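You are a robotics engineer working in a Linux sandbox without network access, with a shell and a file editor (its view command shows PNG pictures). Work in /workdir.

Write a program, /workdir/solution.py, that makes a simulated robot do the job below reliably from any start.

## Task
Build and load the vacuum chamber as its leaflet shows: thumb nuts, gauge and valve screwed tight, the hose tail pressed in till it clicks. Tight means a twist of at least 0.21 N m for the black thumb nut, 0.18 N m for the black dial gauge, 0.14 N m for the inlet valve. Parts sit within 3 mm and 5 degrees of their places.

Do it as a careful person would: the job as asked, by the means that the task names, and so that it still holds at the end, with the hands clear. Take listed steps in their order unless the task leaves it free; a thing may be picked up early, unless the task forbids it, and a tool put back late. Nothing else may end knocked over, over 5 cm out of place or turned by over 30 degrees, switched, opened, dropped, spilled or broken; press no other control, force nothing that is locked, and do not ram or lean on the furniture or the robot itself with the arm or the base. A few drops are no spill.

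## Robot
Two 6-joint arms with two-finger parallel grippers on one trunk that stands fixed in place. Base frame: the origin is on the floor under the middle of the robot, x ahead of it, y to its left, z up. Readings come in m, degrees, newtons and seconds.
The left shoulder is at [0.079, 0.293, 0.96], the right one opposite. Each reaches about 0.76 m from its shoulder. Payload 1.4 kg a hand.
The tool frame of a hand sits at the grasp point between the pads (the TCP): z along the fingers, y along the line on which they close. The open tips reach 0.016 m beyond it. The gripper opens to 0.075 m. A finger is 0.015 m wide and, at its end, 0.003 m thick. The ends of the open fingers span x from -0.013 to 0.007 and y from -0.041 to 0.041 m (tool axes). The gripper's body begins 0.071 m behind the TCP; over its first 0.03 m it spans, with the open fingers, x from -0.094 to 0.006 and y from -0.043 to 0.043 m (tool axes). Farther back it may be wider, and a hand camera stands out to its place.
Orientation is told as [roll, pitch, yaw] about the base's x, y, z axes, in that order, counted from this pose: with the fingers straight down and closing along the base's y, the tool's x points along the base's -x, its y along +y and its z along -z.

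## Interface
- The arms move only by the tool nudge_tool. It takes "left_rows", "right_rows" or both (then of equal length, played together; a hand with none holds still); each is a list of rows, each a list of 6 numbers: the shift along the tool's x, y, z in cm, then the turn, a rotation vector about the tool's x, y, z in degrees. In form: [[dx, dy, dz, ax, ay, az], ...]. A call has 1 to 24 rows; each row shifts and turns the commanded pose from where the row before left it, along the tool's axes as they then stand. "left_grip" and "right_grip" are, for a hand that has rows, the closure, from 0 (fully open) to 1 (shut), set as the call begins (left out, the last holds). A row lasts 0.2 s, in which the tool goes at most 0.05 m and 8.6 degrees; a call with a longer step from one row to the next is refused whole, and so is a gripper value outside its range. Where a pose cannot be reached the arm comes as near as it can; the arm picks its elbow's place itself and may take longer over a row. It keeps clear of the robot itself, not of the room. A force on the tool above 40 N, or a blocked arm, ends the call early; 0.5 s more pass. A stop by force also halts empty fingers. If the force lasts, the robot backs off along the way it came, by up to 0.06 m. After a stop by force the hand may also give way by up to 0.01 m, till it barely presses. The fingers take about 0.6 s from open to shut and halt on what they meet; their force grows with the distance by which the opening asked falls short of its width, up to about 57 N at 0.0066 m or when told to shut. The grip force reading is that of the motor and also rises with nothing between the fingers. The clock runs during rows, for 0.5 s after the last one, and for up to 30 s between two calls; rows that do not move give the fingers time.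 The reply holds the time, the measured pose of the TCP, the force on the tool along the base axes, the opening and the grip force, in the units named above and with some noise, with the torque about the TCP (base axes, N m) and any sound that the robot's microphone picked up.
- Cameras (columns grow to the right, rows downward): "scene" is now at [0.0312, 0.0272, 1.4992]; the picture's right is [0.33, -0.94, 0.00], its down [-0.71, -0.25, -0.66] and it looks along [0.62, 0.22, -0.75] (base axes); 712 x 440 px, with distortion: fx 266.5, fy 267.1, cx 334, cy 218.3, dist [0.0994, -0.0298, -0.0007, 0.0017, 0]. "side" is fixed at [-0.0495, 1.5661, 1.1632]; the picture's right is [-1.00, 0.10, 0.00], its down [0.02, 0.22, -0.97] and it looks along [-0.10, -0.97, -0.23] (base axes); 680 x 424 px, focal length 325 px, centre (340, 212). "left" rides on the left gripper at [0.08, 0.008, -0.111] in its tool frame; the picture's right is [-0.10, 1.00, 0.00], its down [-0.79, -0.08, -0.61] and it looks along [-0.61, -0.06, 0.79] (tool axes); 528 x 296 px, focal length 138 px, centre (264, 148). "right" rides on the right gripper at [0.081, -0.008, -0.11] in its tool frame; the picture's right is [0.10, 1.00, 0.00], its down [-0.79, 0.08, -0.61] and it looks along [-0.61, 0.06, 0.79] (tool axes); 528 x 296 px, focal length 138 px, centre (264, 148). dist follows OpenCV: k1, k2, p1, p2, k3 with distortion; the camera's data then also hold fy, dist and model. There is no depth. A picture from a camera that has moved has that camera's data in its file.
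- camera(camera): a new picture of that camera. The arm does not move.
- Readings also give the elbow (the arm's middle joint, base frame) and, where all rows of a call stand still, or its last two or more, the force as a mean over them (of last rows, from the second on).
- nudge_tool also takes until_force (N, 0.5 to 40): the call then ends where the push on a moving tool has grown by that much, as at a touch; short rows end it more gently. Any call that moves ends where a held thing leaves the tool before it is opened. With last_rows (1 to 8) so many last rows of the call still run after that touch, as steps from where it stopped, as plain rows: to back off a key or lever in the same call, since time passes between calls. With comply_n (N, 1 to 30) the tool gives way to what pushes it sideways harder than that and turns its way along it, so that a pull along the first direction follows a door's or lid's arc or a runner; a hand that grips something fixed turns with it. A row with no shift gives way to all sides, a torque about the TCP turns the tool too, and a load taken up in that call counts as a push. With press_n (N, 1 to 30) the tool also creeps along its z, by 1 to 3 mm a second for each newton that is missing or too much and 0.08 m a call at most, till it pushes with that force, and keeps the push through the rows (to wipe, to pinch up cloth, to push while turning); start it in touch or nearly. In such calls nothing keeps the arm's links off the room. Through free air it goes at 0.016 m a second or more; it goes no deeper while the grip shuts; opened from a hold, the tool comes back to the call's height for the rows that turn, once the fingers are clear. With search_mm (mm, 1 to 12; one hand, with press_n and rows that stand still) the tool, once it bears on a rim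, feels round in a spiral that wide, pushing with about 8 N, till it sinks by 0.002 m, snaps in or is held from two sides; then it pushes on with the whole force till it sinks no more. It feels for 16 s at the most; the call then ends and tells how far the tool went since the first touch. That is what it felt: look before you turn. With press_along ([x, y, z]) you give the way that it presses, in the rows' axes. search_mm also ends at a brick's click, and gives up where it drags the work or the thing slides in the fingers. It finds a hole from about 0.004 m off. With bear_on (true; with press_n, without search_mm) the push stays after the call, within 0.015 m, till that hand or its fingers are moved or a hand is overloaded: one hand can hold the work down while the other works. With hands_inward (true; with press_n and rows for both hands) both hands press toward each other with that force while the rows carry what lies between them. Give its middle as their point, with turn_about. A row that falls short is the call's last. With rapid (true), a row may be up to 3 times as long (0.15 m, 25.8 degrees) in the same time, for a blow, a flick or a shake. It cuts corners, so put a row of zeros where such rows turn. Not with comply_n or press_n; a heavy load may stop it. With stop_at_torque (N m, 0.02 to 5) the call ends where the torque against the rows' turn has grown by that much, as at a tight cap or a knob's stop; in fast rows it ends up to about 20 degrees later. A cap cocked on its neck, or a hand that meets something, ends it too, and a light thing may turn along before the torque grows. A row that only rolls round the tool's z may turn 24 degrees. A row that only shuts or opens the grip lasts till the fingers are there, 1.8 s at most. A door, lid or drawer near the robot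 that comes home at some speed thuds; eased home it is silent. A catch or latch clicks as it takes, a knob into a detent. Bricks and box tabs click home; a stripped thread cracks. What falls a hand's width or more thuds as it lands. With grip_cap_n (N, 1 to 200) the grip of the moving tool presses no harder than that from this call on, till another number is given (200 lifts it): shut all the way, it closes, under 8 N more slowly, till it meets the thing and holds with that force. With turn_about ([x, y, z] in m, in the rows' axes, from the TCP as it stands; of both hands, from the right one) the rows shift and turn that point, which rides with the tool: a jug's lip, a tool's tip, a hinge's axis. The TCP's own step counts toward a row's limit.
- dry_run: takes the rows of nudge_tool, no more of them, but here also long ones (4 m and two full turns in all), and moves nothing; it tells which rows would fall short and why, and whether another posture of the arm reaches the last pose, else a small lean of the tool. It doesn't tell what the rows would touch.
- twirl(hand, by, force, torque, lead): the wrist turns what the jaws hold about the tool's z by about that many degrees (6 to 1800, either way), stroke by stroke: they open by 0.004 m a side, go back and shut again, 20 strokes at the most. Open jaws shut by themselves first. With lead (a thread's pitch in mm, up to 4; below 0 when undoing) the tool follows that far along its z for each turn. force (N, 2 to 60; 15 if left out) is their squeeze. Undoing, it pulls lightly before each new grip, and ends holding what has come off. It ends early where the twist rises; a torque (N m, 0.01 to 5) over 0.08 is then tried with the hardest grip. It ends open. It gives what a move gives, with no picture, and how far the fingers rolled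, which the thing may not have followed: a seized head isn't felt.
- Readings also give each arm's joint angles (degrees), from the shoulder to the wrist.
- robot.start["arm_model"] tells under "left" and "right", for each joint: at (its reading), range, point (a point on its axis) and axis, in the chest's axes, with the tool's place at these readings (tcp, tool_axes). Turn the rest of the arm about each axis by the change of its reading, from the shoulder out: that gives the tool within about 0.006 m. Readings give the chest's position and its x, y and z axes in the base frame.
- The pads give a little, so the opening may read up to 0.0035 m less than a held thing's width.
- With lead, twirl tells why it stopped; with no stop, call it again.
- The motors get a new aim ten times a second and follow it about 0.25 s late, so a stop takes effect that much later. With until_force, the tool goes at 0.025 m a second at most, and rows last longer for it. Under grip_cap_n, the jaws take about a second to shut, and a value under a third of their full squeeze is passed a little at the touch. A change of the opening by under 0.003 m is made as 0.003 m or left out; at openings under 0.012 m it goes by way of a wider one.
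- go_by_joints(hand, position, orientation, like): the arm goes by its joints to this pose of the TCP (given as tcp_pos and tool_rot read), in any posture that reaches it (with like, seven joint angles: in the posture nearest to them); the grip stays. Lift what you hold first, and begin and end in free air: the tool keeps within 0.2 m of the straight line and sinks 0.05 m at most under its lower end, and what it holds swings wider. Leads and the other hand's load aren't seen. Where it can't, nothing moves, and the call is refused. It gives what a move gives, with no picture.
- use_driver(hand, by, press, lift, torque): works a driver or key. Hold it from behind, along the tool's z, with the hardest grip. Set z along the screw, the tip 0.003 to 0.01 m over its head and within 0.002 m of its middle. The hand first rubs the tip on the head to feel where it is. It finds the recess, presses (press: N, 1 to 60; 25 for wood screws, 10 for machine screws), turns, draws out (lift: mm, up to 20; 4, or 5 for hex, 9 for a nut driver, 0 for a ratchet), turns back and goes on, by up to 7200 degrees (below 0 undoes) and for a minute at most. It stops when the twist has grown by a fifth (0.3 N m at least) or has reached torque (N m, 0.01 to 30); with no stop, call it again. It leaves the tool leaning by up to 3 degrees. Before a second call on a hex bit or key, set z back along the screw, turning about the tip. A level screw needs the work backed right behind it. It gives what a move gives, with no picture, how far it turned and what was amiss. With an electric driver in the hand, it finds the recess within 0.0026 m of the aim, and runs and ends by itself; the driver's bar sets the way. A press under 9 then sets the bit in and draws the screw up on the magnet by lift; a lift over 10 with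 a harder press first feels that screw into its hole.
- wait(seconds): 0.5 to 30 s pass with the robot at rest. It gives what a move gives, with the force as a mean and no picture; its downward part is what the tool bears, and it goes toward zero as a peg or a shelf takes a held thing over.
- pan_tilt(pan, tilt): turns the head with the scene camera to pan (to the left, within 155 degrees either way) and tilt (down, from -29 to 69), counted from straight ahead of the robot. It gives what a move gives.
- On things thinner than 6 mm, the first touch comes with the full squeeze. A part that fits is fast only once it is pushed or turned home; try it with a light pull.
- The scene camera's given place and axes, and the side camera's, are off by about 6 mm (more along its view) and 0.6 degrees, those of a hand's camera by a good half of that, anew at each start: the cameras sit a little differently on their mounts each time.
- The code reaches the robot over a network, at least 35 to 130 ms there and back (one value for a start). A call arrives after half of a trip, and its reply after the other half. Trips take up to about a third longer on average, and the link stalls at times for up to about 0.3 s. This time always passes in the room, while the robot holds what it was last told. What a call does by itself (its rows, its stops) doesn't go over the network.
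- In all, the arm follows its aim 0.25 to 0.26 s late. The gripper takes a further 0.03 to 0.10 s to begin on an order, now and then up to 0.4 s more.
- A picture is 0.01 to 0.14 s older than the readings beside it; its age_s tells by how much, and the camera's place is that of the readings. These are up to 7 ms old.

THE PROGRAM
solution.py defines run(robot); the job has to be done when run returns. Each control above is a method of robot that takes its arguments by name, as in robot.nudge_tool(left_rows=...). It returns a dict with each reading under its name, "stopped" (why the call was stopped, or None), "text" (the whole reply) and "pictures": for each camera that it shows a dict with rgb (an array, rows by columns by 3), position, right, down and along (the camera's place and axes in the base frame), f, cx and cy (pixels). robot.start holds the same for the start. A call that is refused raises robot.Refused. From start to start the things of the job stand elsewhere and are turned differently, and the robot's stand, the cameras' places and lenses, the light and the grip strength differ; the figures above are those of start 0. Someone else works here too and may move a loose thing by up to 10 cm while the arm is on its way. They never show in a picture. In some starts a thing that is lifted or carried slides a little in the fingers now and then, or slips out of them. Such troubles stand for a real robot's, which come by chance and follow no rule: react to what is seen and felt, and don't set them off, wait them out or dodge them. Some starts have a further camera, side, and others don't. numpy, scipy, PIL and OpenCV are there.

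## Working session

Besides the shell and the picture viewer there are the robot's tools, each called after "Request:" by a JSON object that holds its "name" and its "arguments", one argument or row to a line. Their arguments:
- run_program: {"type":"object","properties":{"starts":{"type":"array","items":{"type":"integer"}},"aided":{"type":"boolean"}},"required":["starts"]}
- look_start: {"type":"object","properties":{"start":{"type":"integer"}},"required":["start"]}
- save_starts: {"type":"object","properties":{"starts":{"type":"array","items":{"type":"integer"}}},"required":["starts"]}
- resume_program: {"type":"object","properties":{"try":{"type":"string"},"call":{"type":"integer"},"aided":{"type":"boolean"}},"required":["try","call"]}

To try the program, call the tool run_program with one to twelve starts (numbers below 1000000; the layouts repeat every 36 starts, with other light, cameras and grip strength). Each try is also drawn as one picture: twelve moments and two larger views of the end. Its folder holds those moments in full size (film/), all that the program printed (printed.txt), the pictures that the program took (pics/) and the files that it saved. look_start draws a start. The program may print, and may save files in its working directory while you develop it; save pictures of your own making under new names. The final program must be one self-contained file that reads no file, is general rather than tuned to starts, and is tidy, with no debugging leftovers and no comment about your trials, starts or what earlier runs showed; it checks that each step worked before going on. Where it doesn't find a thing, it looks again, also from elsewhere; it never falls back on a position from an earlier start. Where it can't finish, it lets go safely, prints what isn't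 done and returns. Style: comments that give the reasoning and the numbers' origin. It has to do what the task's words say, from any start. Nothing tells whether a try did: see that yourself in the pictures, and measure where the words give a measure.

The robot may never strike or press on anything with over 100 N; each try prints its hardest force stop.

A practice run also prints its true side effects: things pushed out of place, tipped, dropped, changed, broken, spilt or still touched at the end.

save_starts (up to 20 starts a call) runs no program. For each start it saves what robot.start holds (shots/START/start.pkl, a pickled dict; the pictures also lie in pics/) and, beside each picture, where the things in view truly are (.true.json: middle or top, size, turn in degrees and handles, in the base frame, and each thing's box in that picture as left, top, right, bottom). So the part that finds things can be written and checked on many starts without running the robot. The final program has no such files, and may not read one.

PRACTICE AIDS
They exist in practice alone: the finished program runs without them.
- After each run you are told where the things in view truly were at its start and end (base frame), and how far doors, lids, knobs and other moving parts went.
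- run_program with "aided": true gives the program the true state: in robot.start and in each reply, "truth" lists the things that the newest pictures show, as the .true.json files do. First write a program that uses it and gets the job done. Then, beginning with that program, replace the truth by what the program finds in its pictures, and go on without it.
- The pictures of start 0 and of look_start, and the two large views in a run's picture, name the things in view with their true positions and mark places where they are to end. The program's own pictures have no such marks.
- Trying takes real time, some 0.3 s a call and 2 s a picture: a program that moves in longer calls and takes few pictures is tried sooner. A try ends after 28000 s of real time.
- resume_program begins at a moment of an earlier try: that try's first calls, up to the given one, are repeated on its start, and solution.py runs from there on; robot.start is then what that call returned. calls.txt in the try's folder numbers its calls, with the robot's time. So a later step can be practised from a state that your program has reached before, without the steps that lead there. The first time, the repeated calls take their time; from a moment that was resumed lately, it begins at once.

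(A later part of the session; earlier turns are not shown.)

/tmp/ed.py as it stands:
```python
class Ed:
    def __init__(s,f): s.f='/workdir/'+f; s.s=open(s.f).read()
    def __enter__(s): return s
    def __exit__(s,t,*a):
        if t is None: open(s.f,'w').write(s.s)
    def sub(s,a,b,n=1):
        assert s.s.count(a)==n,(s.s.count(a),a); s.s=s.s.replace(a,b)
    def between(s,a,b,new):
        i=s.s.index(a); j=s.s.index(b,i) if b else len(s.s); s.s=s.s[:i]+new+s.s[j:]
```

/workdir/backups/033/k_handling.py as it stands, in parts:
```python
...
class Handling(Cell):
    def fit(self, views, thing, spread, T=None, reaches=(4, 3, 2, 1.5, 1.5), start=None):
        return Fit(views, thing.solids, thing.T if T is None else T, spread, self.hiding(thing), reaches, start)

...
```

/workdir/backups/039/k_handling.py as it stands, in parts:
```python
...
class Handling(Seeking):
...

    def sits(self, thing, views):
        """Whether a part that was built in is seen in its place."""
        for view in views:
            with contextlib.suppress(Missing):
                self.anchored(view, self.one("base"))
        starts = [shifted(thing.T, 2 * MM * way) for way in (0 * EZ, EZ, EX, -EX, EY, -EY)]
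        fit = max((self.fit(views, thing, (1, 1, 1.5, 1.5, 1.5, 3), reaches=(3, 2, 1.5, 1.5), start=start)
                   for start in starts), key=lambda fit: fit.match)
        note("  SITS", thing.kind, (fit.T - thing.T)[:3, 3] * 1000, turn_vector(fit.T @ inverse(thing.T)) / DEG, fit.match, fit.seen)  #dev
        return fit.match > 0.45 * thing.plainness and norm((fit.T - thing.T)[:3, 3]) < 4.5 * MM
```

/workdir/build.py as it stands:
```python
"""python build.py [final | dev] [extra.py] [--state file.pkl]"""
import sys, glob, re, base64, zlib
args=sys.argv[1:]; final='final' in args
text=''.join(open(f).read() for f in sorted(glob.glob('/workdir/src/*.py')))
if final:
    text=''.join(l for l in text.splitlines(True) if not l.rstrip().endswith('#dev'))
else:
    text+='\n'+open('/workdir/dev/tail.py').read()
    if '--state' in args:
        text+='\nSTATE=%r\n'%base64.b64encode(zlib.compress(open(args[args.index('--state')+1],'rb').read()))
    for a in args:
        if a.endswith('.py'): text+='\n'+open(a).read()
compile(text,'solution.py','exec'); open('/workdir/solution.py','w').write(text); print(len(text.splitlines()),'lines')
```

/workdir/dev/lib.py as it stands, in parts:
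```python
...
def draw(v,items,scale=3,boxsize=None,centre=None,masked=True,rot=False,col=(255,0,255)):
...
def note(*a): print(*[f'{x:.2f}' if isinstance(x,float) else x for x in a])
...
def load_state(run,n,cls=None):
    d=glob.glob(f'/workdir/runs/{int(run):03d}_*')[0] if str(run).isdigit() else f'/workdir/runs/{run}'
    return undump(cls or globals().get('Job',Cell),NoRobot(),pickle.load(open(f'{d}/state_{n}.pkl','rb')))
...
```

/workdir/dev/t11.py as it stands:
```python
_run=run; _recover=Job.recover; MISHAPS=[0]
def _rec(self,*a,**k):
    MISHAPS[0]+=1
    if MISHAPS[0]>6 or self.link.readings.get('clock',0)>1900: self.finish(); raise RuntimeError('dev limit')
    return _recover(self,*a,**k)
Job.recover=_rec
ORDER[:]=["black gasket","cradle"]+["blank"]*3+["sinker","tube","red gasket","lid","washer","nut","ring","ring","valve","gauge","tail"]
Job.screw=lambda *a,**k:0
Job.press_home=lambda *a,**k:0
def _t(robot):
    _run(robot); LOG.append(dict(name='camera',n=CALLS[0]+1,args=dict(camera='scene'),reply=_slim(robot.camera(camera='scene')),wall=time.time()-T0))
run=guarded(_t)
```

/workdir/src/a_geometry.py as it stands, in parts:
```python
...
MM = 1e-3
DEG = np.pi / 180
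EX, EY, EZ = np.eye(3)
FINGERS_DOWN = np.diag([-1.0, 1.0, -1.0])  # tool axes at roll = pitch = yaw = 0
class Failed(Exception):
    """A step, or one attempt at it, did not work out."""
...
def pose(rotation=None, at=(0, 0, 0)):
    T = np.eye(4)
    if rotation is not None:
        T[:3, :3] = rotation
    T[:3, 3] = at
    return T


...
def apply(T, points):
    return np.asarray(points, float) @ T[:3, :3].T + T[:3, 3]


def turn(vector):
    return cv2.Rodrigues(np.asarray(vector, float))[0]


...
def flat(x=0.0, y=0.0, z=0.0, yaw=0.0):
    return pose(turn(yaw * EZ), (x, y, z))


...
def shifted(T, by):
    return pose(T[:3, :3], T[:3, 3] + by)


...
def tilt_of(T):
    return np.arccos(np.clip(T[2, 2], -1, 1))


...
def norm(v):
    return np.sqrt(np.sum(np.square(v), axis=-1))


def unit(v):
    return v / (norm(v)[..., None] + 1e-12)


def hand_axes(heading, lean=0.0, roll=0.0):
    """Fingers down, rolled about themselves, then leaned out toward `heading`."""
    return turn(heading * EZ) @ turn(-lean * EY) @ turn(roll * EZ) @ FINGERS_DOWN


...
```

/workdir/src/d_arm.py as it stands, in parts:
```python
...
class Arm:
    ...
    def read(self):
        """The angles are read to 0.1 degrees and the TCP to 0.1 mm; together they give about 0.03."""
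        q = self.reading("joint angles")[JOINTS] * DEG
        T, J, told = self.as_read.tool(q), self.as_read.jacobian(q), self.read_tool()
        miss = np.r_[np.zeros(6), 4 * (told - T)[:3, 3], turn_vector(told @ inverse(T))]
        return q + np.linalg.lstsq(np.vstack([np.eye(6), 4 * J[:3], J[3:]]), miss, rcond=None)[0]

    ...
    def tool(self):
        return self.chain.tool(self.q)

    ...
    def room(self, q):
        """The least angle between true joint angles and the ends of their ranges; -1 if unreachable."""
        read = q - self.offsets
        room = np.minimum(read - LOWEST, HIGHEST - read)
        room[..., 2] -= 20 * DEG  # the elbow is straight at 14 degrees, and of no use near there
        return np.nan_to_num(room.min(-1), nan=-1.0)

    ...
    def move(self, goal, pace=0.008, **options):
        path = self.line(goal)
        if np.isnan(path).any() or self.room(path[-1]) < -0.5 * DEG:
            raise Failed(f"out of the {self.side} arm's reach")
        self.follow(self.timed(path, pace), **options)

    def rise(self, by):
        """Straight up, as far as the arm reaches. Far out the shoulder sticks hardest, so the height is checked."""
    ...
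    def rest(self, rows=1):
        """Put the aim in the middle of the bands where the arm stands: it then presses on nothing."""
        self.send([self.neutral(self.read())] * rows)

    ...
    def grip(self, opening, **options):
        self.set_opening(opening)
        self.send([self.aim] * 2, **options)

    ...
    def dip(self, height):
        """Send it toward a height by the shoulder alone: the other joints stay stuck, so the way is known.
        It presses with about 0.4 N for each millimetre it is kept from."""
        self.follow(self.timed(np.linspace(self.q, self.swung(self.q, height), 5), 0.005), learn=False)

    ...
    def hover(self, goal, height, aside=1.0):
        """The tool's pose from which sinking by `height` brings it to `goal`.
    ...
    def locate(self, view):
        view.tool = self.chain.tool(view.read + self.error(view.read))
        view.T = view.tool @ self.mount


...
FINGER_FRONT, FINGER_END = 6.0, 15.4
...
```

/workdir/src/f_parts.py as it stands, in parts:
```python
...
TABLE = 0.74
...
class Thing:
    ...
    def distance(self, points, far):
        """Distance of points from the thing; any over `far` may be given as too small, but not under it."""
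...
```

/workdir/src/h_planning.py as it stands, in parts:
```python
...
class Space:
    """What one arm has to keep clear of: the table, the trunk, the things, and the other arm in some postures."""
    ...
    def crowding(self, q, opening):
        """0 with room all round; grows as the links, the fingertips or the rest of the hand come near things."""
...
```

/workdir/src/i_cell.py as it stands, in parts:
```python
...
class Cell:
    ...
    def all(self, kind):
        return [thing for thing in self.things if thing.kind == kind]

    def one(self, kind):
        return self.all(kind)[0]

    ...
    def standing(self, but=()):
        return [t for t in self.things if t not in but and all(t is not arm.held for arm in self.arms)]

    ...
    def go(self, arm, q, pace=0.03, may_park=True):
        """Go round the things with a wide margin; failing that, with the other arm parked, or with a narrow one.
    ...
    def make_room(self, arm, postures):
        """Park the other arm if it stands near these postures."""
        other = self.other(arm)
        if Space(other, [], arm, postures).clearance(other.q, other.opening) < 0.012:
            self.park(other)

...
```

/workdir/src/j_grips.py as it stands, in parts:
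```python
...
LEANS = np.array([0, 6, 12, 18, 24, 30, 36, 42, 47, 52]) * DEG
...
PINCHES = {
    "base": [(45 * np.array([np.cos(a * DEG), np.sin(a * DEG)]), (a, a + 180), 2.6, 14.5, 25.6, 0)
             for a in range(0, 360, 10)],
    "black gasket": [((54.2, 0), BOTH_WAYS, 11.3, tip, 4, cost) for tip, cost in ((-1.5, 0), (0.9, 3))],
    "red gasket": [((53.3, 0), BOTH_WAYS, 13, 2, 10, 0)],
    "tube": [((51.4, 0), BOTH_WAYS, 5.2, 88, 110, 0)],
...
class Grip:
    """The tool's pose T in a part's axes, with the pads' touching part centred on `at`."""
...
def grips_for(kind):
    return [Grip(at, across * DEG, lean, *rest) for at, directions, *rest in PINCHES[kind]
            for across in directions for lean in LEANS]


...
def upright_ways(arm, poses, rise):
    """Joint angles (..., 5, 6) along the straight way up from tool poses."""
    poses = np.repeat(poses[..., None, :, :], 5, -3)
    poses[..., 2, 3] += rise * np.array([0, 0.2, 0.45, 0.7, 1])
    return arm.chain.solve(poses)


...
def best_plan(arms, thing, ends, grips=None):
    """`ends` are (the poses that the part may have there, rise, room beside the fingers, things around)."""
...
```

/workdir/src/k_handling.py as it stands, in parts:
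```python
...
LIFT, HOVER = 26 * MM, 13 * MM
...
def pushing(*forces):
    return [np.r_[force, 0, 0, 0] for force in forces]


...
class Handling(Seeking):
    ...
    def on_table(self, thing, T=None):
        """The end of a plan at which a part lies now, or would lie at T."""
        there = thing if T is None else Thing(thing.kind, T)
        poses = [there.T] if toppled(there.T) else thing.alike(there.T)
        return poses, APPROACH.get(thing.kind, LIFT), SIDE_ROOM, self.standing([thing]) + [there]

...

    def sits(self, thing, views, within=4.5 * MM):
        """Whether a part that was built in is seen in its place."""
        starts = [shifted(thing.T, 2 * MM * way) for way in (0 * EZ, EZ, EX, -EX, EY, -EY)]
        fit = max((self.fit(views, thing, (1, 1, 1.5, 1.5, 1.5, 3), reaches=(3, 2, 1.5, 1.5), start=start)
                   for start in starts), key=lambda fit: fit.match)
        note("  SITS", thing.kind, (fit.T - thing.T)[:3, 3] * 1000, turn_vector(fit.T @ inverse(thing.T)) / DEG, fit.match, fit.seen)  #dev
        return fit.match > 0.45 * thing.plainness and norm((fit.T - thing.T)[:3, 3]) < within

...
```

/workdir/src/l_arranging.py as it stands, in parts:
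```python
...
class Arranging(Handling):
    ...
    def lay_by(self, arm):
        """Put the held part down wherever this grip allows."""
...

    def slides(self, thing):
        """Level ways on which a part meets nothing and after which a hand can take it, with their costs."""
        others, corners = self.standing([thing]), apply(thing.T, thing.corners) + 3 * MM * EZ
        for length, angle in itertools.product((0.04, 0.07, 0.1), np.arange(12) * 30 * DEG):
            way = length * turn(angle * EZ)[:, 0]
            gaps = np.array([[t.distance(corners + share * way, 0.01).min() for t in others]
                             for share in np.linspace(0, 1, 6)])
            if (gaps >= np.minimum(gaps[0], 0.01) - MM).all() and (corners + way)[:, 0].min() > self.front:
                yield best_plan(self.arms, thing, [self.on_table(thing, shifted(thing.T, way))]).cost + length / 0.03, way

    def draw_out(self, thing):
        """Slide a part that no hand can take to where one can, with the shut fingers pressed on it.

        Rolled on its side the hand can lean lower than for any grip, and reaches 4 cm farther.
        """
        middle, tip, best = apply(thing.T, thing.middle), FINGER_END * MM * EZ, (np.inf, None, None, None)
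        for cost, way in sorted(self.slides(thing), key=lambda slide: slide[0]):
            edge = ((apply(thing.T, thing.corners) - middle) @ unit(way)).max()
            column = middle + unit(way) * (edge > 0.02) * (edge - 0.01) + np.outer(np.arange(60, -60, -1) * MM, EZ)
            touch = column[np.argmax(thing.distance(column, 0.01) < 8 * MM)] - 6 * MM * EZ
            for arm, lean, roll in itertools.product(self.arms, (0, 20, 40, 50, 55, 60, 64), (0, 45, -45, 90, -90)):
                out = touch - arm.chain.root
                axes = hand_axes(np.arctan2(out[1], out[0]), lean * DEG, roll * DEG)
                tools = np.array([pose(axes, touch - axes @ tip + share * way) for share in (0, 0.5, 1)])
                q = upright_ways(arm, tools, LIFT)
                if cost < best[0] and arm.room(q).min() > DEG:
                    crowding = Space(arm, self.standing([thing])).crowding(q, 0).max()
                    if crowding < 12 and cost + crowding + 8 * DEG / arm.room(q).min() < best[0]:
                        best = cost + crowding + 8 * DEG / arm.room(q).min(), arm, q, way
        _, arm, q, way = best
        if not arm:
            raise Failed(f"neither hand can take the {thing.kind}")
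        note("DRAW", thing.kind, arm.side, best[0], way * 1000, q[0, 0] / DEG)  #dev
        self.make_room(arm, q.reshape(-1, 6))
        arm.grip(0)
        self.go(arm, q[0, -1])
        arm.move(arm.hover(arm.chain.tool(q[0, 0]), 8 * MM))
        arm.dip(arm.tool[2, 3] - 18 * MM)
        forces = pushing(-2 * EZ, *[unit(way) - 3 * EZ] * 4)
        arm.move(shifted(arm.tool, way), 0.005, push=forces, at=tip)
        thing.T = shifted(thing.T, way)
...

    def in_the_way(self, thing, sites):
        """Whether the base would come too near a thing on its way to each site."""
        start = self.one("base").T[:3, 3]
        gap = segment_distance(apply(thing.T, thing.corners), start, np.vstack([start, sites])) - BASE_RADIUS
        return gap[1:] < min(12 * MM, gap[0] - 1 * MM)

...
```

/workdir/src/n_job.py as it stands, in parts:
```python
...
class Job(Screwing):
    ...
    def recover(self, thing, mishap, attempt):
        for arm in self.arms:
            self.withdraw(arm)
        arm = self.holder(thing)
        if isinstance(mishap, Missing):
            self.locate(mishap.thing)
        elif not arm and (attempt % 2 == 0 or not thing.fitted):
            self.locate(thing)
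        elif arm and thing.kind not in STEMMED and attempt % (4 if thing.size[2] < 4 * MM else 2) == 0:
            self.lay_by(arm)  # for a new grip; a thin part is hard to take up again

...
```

```bash
cd /workdir && grep -n "def grid" -A3 src/*.py; python - <<'E'
exec(open('dev/ed.py').read())
with Ed('src/k_handling.py') as e:
    e.sub('def sits(self, thing, views, within=4.5 * MM):','def sits(self, thing, views):')
    e.sub('norm((fit.T - thing.T)[:3, 3]) < within','norm((fit.T - thing.T)[:3, 3]) < 4.5 * MM')
with Ed('src/j_grips.py') as e:
    e.sub('''    return [Grip(at, across * DEG, lean, *rest) for at, directions, *rest in PINCHES[kind]
            for across in directions for lean in LEANS]''','''    leans = [*LEANS, 60 * DEG, 68 * DEG] if kind == "tube" else LEANS  # on a lower part, the camera would meet the table
    return [Grip(at, across * DEG, lean, *rest) for at, directions, *rest in PINCHES[kind]
            for across in directions for lean in leans]''')
with Ed('src/l_arranging.py') as e:
    e.between('    def slides(self, thing):','    def in_the_way','''    def slides(self, thing):
        """Level ways on which a part meets nothing, with the cost of taking it at their ends."""
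        others, corners = self.standing([thing]), apply(thing.T, thing.corners) + 3 * MM * EZ
        for length, angle in itertools.product((0.04, 0.07, 0.1), np.arange(12) * 30 * DEG):
            way = length * turn(angle * EZ)[:, 0]
            gaps = np.array([[t.distance(corners + share * way, 0.01).min() for t in others]
                             for share in np.linspace(0, 1, 6)])
            if (gaps >= np.minimum(gaps[0], 0.01) - MM).all() and (corners + way)[:, 0].min() > self.front:
                yield best_plan(self.arms, thing, [self.on_table(thing, shifted(thing.T, way))]).cost + length / 0.03, way

    def strokes(self, thing, way):
        """Ways to put the shut fingertips on a part's leading edge and move them by `way`: (cost, arm, postures).

        Rolled on its side, the hand can lean lower than for any grip, and reaches 4 cm farther.
        """
        middle = apply(thing.T, thing.middle)
        edge = ((apply(thing.T, thing.corners) - middle) @ unit(way)).max()
        column = middle + unit(way) * (edge > 0.02) * (edge - 0.01) + np.outer(np.arange(60, -60, -1) * MM, EZ)
        touch = column[np.argmax(thing.distance(column, 0.01) < 8 * MM)] - 6 * MM * EZ
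        for arm, lean, roll in itertools.product(self.arms, (0, 20, 40, 50, 55, 60, 64), (0, 45, -45, 90, -90)):
            out = touch - arm.chain.root
            axes = hand_axes(np.arctan2(out[1], out[0]), lean * DEG, roll * DEG)
            tools = [pose(axes, touch - FINGER_END * MM * axes[:, 2] + share * way) for share in (0, 0.5, 1)]
            q = upright_ways(arm, np.array(tools), LIFT)
            if arm.room(q).min() > DEG:
                yield Space(arm, self.standing([thing])).crowding(q, 0).max() + 8 * DEG / arm.room(q).min(), arm, q

    def draw_out(self, thing):
        """Slide a part that no hand can take to where one can, pressing on it with 3 N."""
        draws = [(cost + more, arm, q, way) for cost, way in self.slides(thing) if cost < np.inf
                 for more, arm, q in self.strokes(thing, way) if more < 15]
        if not draws or np.ptp(thing.corners @ thing.T[2, :3]) > 0.06:  # a tall part would topple
            raise Failed(f"neither hand can take the {thing.kind}")
        cost, arm, q, way = min(draws, key=lambda draw: draw[0])
        note("DRAW", thing.kind, arm.side, cost, way * 1000, q[0, 0] / DEG)  #dev
        self.make_room(arm, q.reshape(-1, 6))
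        arm.grip(0)
        self.go(arm, q[0, -1])
        arm.move(arm.hover(arm.chain.tool(q[0, 0]), 8 * MM))
        arm.dip(arm.chain.tool(q[0, 0])[2, 3] - 10 * MM)
        note("  touch", (arm.tool - arm.chain.tool(q[0, 0]))[:3, 3] * 1000)  #dev
        arm.move(shifted(arm.tool, way), 0.005, push=pushing(-2 * EZ, *[unit(way) - 3 * EZ] * 4), at=FINGER_END * MM * EZ)
        note("  drawn", (arm.tool - arm.chain.tool(q[0, 0]))[:3, 3] * 1000)  #dev
        thing.T = shifted(thing.T, way)
        arm.rest()
        arm.rise(LIFT)
        self.locate(thing)

''')
with Ed('src/n_job.py') as e:
    e.sub('''        if isinstance(mishap, Missing):
            self.locate(mishap.thing)''','''        if isinstance(mishap, Missing):
            if arm and mishap.thing.fitted:  # that may have to be built in anew
                self.lay_by(arm)
            self.locate(mishap.thing)''')
E
cat > dev/far.py <<'E'
exec(open('/workdir/dev/lib.py').read())
import time
c=load_state('039_start13',112)
for kind in ('cradle','red gasket'):
    t=c.one(kind); t0=time.time()
    draws=[(cost+more,cost,arm,q,way) for cost,way in c.slides(t) if cost<np.inf for more,arm,q in c.strokes(t,way) if more<15]
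    print(kind,len(draws),time.time()-t0)
    for d in sorted(draws,key=lambda d:d[0])[:3]: print(round(d[0],1),round(d[1],1),d[2].side,d[4]*1000,d[3][0,0]/DEG,tilt_of(d[2].chain.tool(d[3][0,0])@pose(FINGERS_DOWN))/DEG)
t=c.one('tube')
for x in (.72,.74,.76,.78,.8):
    t.T=flat(x,.3,TABLE); p=best_plan(c.arms,t,[(*c.on_table(t)[:3],[t])]); print(x,p.cost,p.arm and p.grip.lean/DEG)
E
python dev/far.py
```

```text
src/g_finding.py:28:def grid(xs, ys, z):
src/g_finding.py-29-    return np.stack(np.meshgrid(xs, ys, z), -1).reshape(-1, 3).astype(float)
src/g_finding.py-30-
src/g_finding.py-31-
cradle 46 2.1030125617980957
5.8 5.5 right [-70.   0.   0.] [21.69 77.43 48.52  4.14 86.6  87.14] 49.99999999999998
6.3 5.5 right [-70.   0.   0.] [ 29.24  77.56  46.36   1.12  92.54 -43.22] 55.000000000000014
6.4 5.5 right [-70.   0.   0.] [21.62 75.8  56.43 -7.15 86.3  87.4 ] 54.99999999999999
red gasket 31 1.1466877460479736
6.1 5.8 left [-86.6  50.    0. ] [ -8.93  80.15  49.89  -4.96  93.65 -87.44] 55.00000000000001
6.2 5.8 left [-86.6  50.    0. ] [ -9.    82.5   40.54   7.04  93.35 -87.18] 50.000000000000014
6.4 5.8 left [-86.6  50.    0. ] [-10.32  82.9   37.85   4.29  92.5  -43.25] 55.00000000000001
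0.72 1.6596044427433685 52.0
0.74 4.2316319728119804 52.0
0.76 6.358555645532 59.99999999999999
0.78 inf None
0.8 inf None
```

```bash
cd /workdir && python build.py dev/t11.py && python dev/mock.py 6 dev/t11.py 2>&1 | tail -15; wc -l src/*.py solution.py
```

```text
3282 lines
  File "<string>", line 11, in _t
  File "/workdir/src/n_job.py", line 218, in run
    steps[0][1]()
    ~~~~~~~~~~~^^
  File "/workdir/src/n_job.py", line 197, in <lambda>
    return [("finding the parts", self.survey), ("base", lambda: self.persist(self.one("base"), self.bring_base_near))
                                                                 ~~~~~~~~~~~~^^^^^^^^^^^^^^^^^^^^^^^^^^^^^^^^^^^^^^^^
  File "/workdir/src/n_job.py", line 52, in persist
    self.recover(thing, mishap, attempt)
    ~~~~~~~~~~~~^^^^^^^^^^^^^^^^^^^^^^^^
  File "<string>", line 4, in _rec
RuntimeError: dev limit

18 wall 0.56 cpu 1.10
calls 18 sim s 21
   184 src/a_geometry.py
   164 src/b_shapes.py
   221 src/c_vision.py
   381 src/d_arm.py
   156 src/e_calibration.py
   180 src/f_parts.py
   148 src/g_finding.py
   146 src/h_planning.py
   246 src/i_cell.py
   192 src/ib_seeking.py
   136 src/j_grips.py
   386 src/k_handling.py
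   240 src/l_arranging.py
   213 src/m_screwing.py
   223 src/n_job.py
  3282 solution.py
  6498 total
```

```bash
cd /workdir && cat dev/mock.py | head -120; cat dev/t11.py; python dev/mock.py 6 dev/t11.py -v 2>&1 | head -40
```

```text
"""kinematic smoke test: python dev/mock.py START [dev/tX.py]"""
exec(open('/workdir/dev/lib.py').read())
import time
S=int(sys.argv[1]); st=pickle.load(open(f'/workdir/shots/{S}/start.pkl','rb')); N=[0,0]
class Robot:
    class Refused(Exception): pass
    start=st
    def __init__(s):
        s.r=dict(st); s.q={h:np.array(st[h+'_joint angles'])[JOINTS]*DEG for h in('left','right')}; s.cmd={h:Chain(h).tool(s.q[h]) for h in s.q}; s.turns=0
    def out(s,**k): N[0]+=1; return {**s.r,'stopped':None,'text':'','pictures':st['pictures'],**k}
    def nudge_tool(s,**a):
        text=''
        for h in s.q:
            if h+'_rows' not in a: continue
            ch=Chain(h); assert 1<=len(a[h+'_rows'])<=24; N[1]+=len(a[h+'_rows'])*.2+.7
            for r in np.array(a[h+'_rows']).round(2):
                assert np.isfinite(r).all() and norm(r[:3])<=5*(3 if a.get('rapid') else 1) and norm(r[3:])<=8.6*(3 if a.get('rapid') else 1)
                s.cmd[h]=s.cmd[h]@nudged(np.r_[r[:3]/100,r[3:]*DEG]); aim=ch.solve(s.cmd[h]); ld=ch.loads(s.q[h]); w=TRAIL+TRAIL_GROWTH*abs(ld); aim=aim+SAG*ld; s.q[h]=np.clip(s.q[h],aim-w,aim+w)
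            T=ch.tool(s.q[h]); j=np.zeros(7); j[JOINTS]=s.q[h]/DEG; g=a[h+'_grip']
            s.r.update({h+'_joint angles':list(j),h+'_tcp_pos':list(T[:3,3]),h+'_tool_rot':list(Rotation.from_matrix(T[:3,:3]@FINGERS_DOWN).as_euler('xyz',degrees=True)),h+'_opening':WIDTH[0] if g>.99 else (1-g)*.075})
            s.turns+=1; s.r[h+'_moment']=[0,0,.4 if s.turns%7>4 else .05]
        return s.out(heard='snap' if s.turns%9==0 else None)
    def camera(s,camera): return s.out()
    def pan_tilt(s,**k): return s.out()
    def wait(s,**k): return s.out()
    def go_by_joints(s,hand,**k): s.cmd[hand]=Chain(hand).tool(s.q[hand]); return s.out()
WIDTH=[0]; WEIGHTS.clear()
class Fit:
    def __init__(s,views,solids,T,*a,**k): s.T,s.match,s.seen,s.odds=T,.9,.9,1
_co=Handling.close_on
def close_on(s,arm,t,g): WIDTH[0]=g.width; _co(s,arm,t,g)
Handling.close_on=close_on
_bc=Screwing.best_crank
def best_crank(s,t,*a): k=_bc(s,t,*a); WIDTH[0]=k.grip.width; return k
Screwing.best_crank=best_crank
_lo=Handling.lower
Handling.lower=lambda s,*a:(_lo(s,*a),True)[1]
Outline.best_slide=lambda s,T,r:(np.zeros(3),1)
def survey(s):
    c=load_state('fake',S); s.things,s.front,s.left_end=c.things,c.front,c.left_end
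    for a in s.arms: s.park(a)
Cell.survey=survey; Seeking.locate=lambda s,t: None
def save_log(): pass
_note=note
def note(*a):
    if '-v' in sys.argv or (str(a[0])+' .').split()[0] in('GAVE','FAILED','Traceback','wall','DRAG','ASIDE','no'): _note(N[0],*a)
for a in sys.argv[2:]:
    if a.endswith('.py'): exec(open(a).read())
run(Robot()); print('calls',N[0],'sim s',round(N[1]))
_run=run; _recover=Job.recover; MISHAPS=[0]
def _rec(self,*a,**k):
    MISHAPS[0]+=1
    if MISHAPS[0]>6 or self.link.readings.get('clock',0)>1900: self.finish(); raise RuntimeError('dev limit')
    return _recover(self,*a,**k)
Job.recover=_rec
ORDER[:]=["black gasket","cradle"]+["blank"]*3+["sinker","tube","red gasket","lid","washer","nut","ring","ring","valve","gauge","tail"]
Job.screw=lambda *a,**k:0
Job.press_home=lambda *a,**k:0
def _t(robot):
    _run(robot); LOG.append(dict(name='camera',n=CALLS[0]+1,args=dict(camera='scene'),reply=_slim(robot.camera(camera='scene')),wall=time.time()-T0))
run=guarded(_t)
4 FAILED BUG Traceback (most recent call last):
  File "/workdir/src/n_job.py", line 53, in persist
    return action()
  File "/workdir/src/n_job.py", line 108, in bring_base_near
    sites = [(cost + self.loading_cost(site) + 20 * self.homeless(site), site)
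                     ~~~~~~~~~~~~~~~~~^^^^^^
  File "/workdir/src/n_job.py", line 99, in loading_cost
    seat = trial.seat_for(kind)
  File "/workdir/src/n_job.py", line 41, in seat_for
    "tube": Seat(base, (0, 0, 16.8), entry=9.5, rise=155, play=2.2, passes=self.one("sinker")),
                                                                           ~~~~~~~~^^^^^^^^^^
  File "/workdir/src/i_cell.py", line 36, in one
    return self.all(kind)[0]
           ~~~~~~~~~~~~~~^^^
IndexError: list index out of range

6 FAILED BUG Traceback (most recent call last):
  File "/workdir/src/n_job.py", line 53, in persist
    return action()
  File "/workdir/src/n_job.py", line 108, in bring_base_near
    sites = [(cost + self.loading_cost(site) + 20 * self.homeless(site), site)
                     ~~~~~~~~~~~~~~~~~^^^^^^
  File "/workdir/src/n_job.py", line 99, in loading_cost
    seat = trial.seat_for(kind)
  File "/workdir/src/n_job.py", line 41, in seat_for
    "tube": Seat(base, (0, 0, 16.8), entry=9.5, rise=155, play=2.2, passes=self.one("sinker")),
                                                                           ~~~~~~~~^^^^^^^^^^
  File "/workdir/src/i_cell.py", line 36, in one
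    return self.all(kind)[0]
           ~~~~~~~~~~~~~~^^^
IndexError: list index out of range

8 FAILED BUG Traceback (most recent call last):
  File "/workdir/src/n_job.py", line 53, in persist
    return action()
  File "/workdir/src/n_job.py", line 108, in bring_base_near
    sites = [(cost + self.loading_cost(site) + 20 * self.homeless(site), site)
                     ~~~~~~~~~~~~~~~~~^^^^^^
  File "/workdir/src/n_job.py", line 99, in loading_cost
    seat = trial.seat_for(kind)
```

```bash
cd /workdir && cat src/n_job.py
```

```text
# ---------------------------------------------------------------------------
# The job, in the leaflet's order.
# ---------------------------------------------------------------------------

ORDER = (["black gasket", "cradle"] + ["blank"] * 3 + ["sinker", "tube", "red gasket", "lid"] + ["washer"] * 3
         + ["nut"] * 3 + ["ring"] * 2 + ["valve", "gauge", "tail"])
TROUBLES = Failed, ValueError, IndexError  # the last two: a reckoning that has no answer, as for an empty picture
TAIL_CATCH = 2.5 * MM  # over its seat, the hose tail stands on its catch


class Job(Screwing):
    def seat_for(self, kind):
        """The next seat for a part of this kind, on what has been built so far."""
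        base, done = self.one("base"), sum(thing.fitted for thing in self.all(kind))
        if kind == "blank":  # the far pocket first: the hand then has no blank to reach over
            cradle = self.one("cradle")
            taken = [blank.T[:3, 3] for blank in self.all(kind) if blank.fitted]
            pockets = {x: apply(cradle.T, x * MM * EX) for x in POCKETS}
            x = max((x for x, at in pockets.items() if all(norm(at - other) > 12 * MM for other in taken)),
                    key=lambda x: reach_to(self.arms[1], pockets[x]))
            away = sum((unit((pockets[x] - at) * [1, 1, 0]) for at in taken if norm(pockets[x] - at) < 36 * MM), 0 * EX)
            return Seat(cradle, (x, 0, 4), entry=16, rise=105, play=0.55, lever=10, aside=5.5 * away)
        if kind in ("washer", "nut"):
            rod = Thing("rod", base.T @ pose(at=np.r_[RODS[2 - done], ROD_TOP] * MM))
            down, drop = (23, 4.5) if kind == "washer" else (21, 9.5)
            return Seat(rod, (0, 0, -down), entry=down, rise=45, play=0.45, drop=drop)
        if kind in ("ring", *PORTS):
            port = Thing("port", self.one("lid").T @ pose(at=np.r_[PORTS.get(kind) or [*PORTS.values()][done], 16] * MM))
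            if kind == "ring":
                return Seat(port, (0, 0, -RECESS), entry=3.3, rise=30, play=1, drop=3.3)
            return Seat(port, (0, 0, 2.7 if kind == "valve" else 2.1), entry=11, rise=35, play=0.5, drop=5)
        if kind == "red gasket":
            return Seat(self.one("tube"), (0, 0, 104), entry=6, rise=50, play=1)
        if kind == "tail":
            return Seat(self.one("valve"), (0, 0, VALVE_TOP), entry=12, rise=35, play=0.5, drop=4.5)
        return {"black gasket": Seat(base, (0, 0, FLOOR), entry=13.6, rise=160, play=2, drop=15.5),
                "cradle": Seat(base, (0, 0, FLOOR), entry=8, rise=40, play=1, lever=35),
                "sinker": Seat(base, (0, 0, 90.8), entry=6, rise=30, play=1, lever=30),
                "tube": Seat(base, (0, 0, 16.8), entry=9.5, rise=155, play=2.2, passes=self.one("sinker")),
                "lid": Seat(base, (0, 0, 131), entry=29, rise=45, play=0.5, lever=74)}[kind]

    # ----- mishaps

    def persist(self, thing, action, attempts=9):
        """Do something with a part; after a mishap, put things right and try again."""
        mishap = None
        for attempt in range(attempts):
            try:
                if mishap:
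                    self.recover(thing, mishap, attempt)
                return action()
            except TROUBLES as failure:
                note("FAILED", failure if isinstance(failure, Failed) else "BUG " + traceback.format_exc())  #dev
                checkpoint(self, "failed " + thing.kind)  #dev
                mishap = failure
        raise mishap

    def withdraw(self, arm):
        """Open a hand that has lost its part, and lift the hand clear of the work."""
        arm.realign()
        arm.rest()
        if arm.held and not arm.holds:
            thing, T, arm.held = arm.held, arm.part, None
            fell_back = norm((T - thing.taken_from[0])[:2, 3]) < 12 * MM
            thing.T, thing.on_tray = thing.taken_from if fell_back else (T, False)
        if not arm.held and arm.closure == 1:
            arm.grip(arm.opening + 10 * MM)
        middles, radii = arm_balls(arm, arm.q, arm.opening)
        over = norm((middles - self.one("base").T[:3, 3])[:, :2]) < BASE_RADIUS
        lack = np.max(TABLE + np.where(over, ROD_TOP + 20, 50) * MM - middles[:, 2] + radii)
        if lack > 0 or Space(arm, self.standing()).clearance(arm.q, arm.opening) < 10 * MM:
            arm.rise(max(lack, LIFT))

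    def recover(self, thing, mishap, attempt):
        for arm in self.arms:
            self.withdraw(arm)
        arm = self.holder(thing)
        if isinstance(mishap, Missing):
            if arm and mishap.thing.fitted:  # that may have to be built in anew
                self.lay_by(arm)
            self.locate(mishap.thing)
        elif not arm and (attempt % 2 == 0 or not thing.fitted):
            self.locate(thing)
        elif arm and thing.kind not in STEMMED and attempt % (4 if thing.size[2] < 4 * MM else 2) == 0:
            self.lay_by(arm)  # for a new grip; a thin part is hard to take up again

    def holder(self, thing):
        return next((arm for arm in self.arms if arm.held is thing), None)

    # ----- the steps

    def loading_cost(self, site):
        """How tight it would be between the rods, for the cradle and the blanks, with the base at a site."""
        trial, cost = copy.copy(self), 0
        trial.things = [Thing("base", pose(self.one("base").T[:3, :3], site))]
        for kind in ORDER[1:5]:
            seat = trial.seat_for(kind)
            part, arm = Thing(kind, seat.place), self.nearer_arm(self.one(kind))
            cost += min(best_plan([arm], part, [trial.in_seat(part, seat)]).cost, 8)
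            trial.things.append(part)
            part.fitted = True
        return cost / 2

    def bring_base_near(self):
        base = self.one("base")
        sites = [(cost + self.loading_cost(site) + 20 * self.homeless(site), site)
                 for cost, site in itertools.islice(self.sites(), 12)]
        sites = sorted(sites, key=lambda site: site[0])[:5]
        site = min(sites, key=lambda site: site[0] + np.clip(self.drag_plan(site[1]).cost, 15, 75) / 12)[1]
        note("SITE", site)  #dev
        for _ in range(3):
            self.clear_way(site)
            if norm(site - base.T[:3, 3]) > 15 * MM:
                self.drag_base(site)
        self.measure_base()

    def fetch(self, thing, seat):
        """Take a part with a grip that also suits its seat; where there is none, set it aside first."""
        for moves in range(6):
            plan = best_plan(self.arms, thing, [self.on_table(thing), self.in_seat(thing, seat)])
            # The cradle's thin wall is a poor hold, and a toppled part that stands well is better righted first.
            poor = plan.arm and thing.kind in ("cradle", "sinker", "nut") and (plan.grip.rough or plan.grip.width < 5 * MM)
            if plan.arm and (not poor or moves > 3):
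                note("PLAN", thing.kind, plan.arm.side, plan.cost, plan.grip.lean / DEG, plan.grip.width * 1000)  #dev
                self.take(plan, thing)
                checkpoint(self, "took " + thing.kind)  #dev
                return plan.arm
            self.set_aside(thing, onward=[self.in_seat(thing, seat)])
        raise Failed(f"no way to bring the {thing.kind} to its place")

    def install(self, thing):
        seat = self.seat_for(thing.kind)
        if seat.passes and not seat.passes.fitted:
            self.add(seat.passes.kind)
        slack = THREADS[thing.kind].way if thing.kind in THREADS else TAIL_CATCH * (thing.kind == "tail")
        home = nearest_turn(lifted(seat.place, slack), thing.T, thing.symmetry if seat.lever else 0)
        if (not self.holder(thing) and norm((thing.T - home)[:3, 3]) < 2.5 * MM
                and norm(turn_vector(thing.T @ inverse(home))) < 5 * MM / thing.size.max()):
            thing.T, thing.slack, thing.fitted = home, slack, True  # it has slipped from the fingers into its place
            return
        arm = self.holder(thing) or self.fetch(thing, seat)
        self.carry(arm, seat)
        self.set_in(arm, seat)
        self.link.heard()
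        self.let_go(arm, seat.facing(lifted(seat.place, slack), arm), max(seat.rise - seat.drop, 0.03), SEAT_ROOM)
        thing.slack, thing.fitted, fell = slack, True, self.link.heard("thud")
        if thing.kind == "ring":
            seen, views = self.centre_ring(thing, arm), []
        else:
            views = [self.look(hand) for hand in seat.eyes]
            for view in views:
                with contextlib.suppress(Missing):
                    self.anchored(view, self.one("base"))
            # A washer hardly shows against the lid; that it slid down its rod has to do.
            seen = thing.kind == "washer" or (not fell and self.sits(thing, views))
        if not seen:
            self.locate(thing)
        checkpoint(self, "done " + thing.kind)  #dev
        if not thing.fitted:
            raise Failed(f"the {thing.kind} has not stayed in its place")
        self.mind_tube(views)

    def mind_tube(self, views):
        """The tube stands as high as the hands travel, so it is sought at once if it is seen to be gone."""
        tube = self.one("tube")
        fits = (self.fit([view], tube, (5, 5, 3, 0.3, 0.3, 0.1), reaches=(3, 2, 1.5)) for view in views)
        if not tube.fitted and max((fit.match for fit in fits if fit.seen > 0.6), default=1) < 0.16:
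            self.locate(tube)

    def build_in(self, thing, tighten=True):
        """Bring a part to its place unless it is there, and make it fast; returns how far a screw was turned."""
        if not thing.fitted:
            self.install(thing)
        if thing.kind == "tail":
            self.press_home(thing)
        return self.screw(thing, tighten) if thing.kind in THREADS else 0

    def tighten_nuts(self):
        """Put the last nut on and go round, till each has held its twist since any was turned."""
        nuts, firm = sorted(self.all("nut"), key=lambda nut: nut.fitted), 0
        for nut in itertools.islice(itertools.cycle(nuts), 9):
            firm = 1 if self.persist(nut, lambda: self.build_in(nut)) > 45 * DEG else firm + 1
            if firm == len(nuts):
                return

    def add(self, kind):
        thing, *more = [thing for thing in self.all(kind) if not thing.fitted]
        if kind == "nut" and not more:
            self.tighten_nuts()
        else:  # the first nuts are only run down, so that the lid closes evenly
            self.persist(thing, lambda: self.build_in(thing, tighten=kind != "nut"))

    def steps(self):
        """What is to do, as (its name, the call that does it)."""
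        return [("finding the parts", self.survey), ("base", lambda: self.persist(self.one("base"), self.bring_base_near))
                ] + [(kind, lambda kind=kind: self.add(kind)) for kind in ORDER]

    def finish(self):
        """Put down what a hand still holds, and take both hands clear."""
        for arm in self.arms:
            try:
                if self.all("base"):
                    self.withdraw(arm)
                if arm.held:
                    self.lay_by(arm)
                self.park(arm)
            except TROUBLES as failure:
                print(f"The {arm.side} hand is not clear: {failure}.")


def run(robot):
    job = Job(robot)
    steps = job.steps()
    try:
        while steps:
            steps[0][1]()
            steps.pop(0)
        print("The chamber is built and loaded.")
    except TROUBLES as failure:
        print(f"Stopped: {failure}. Not done: {', '.join(name for name, _ in steps)}.")
    job.finish()
```

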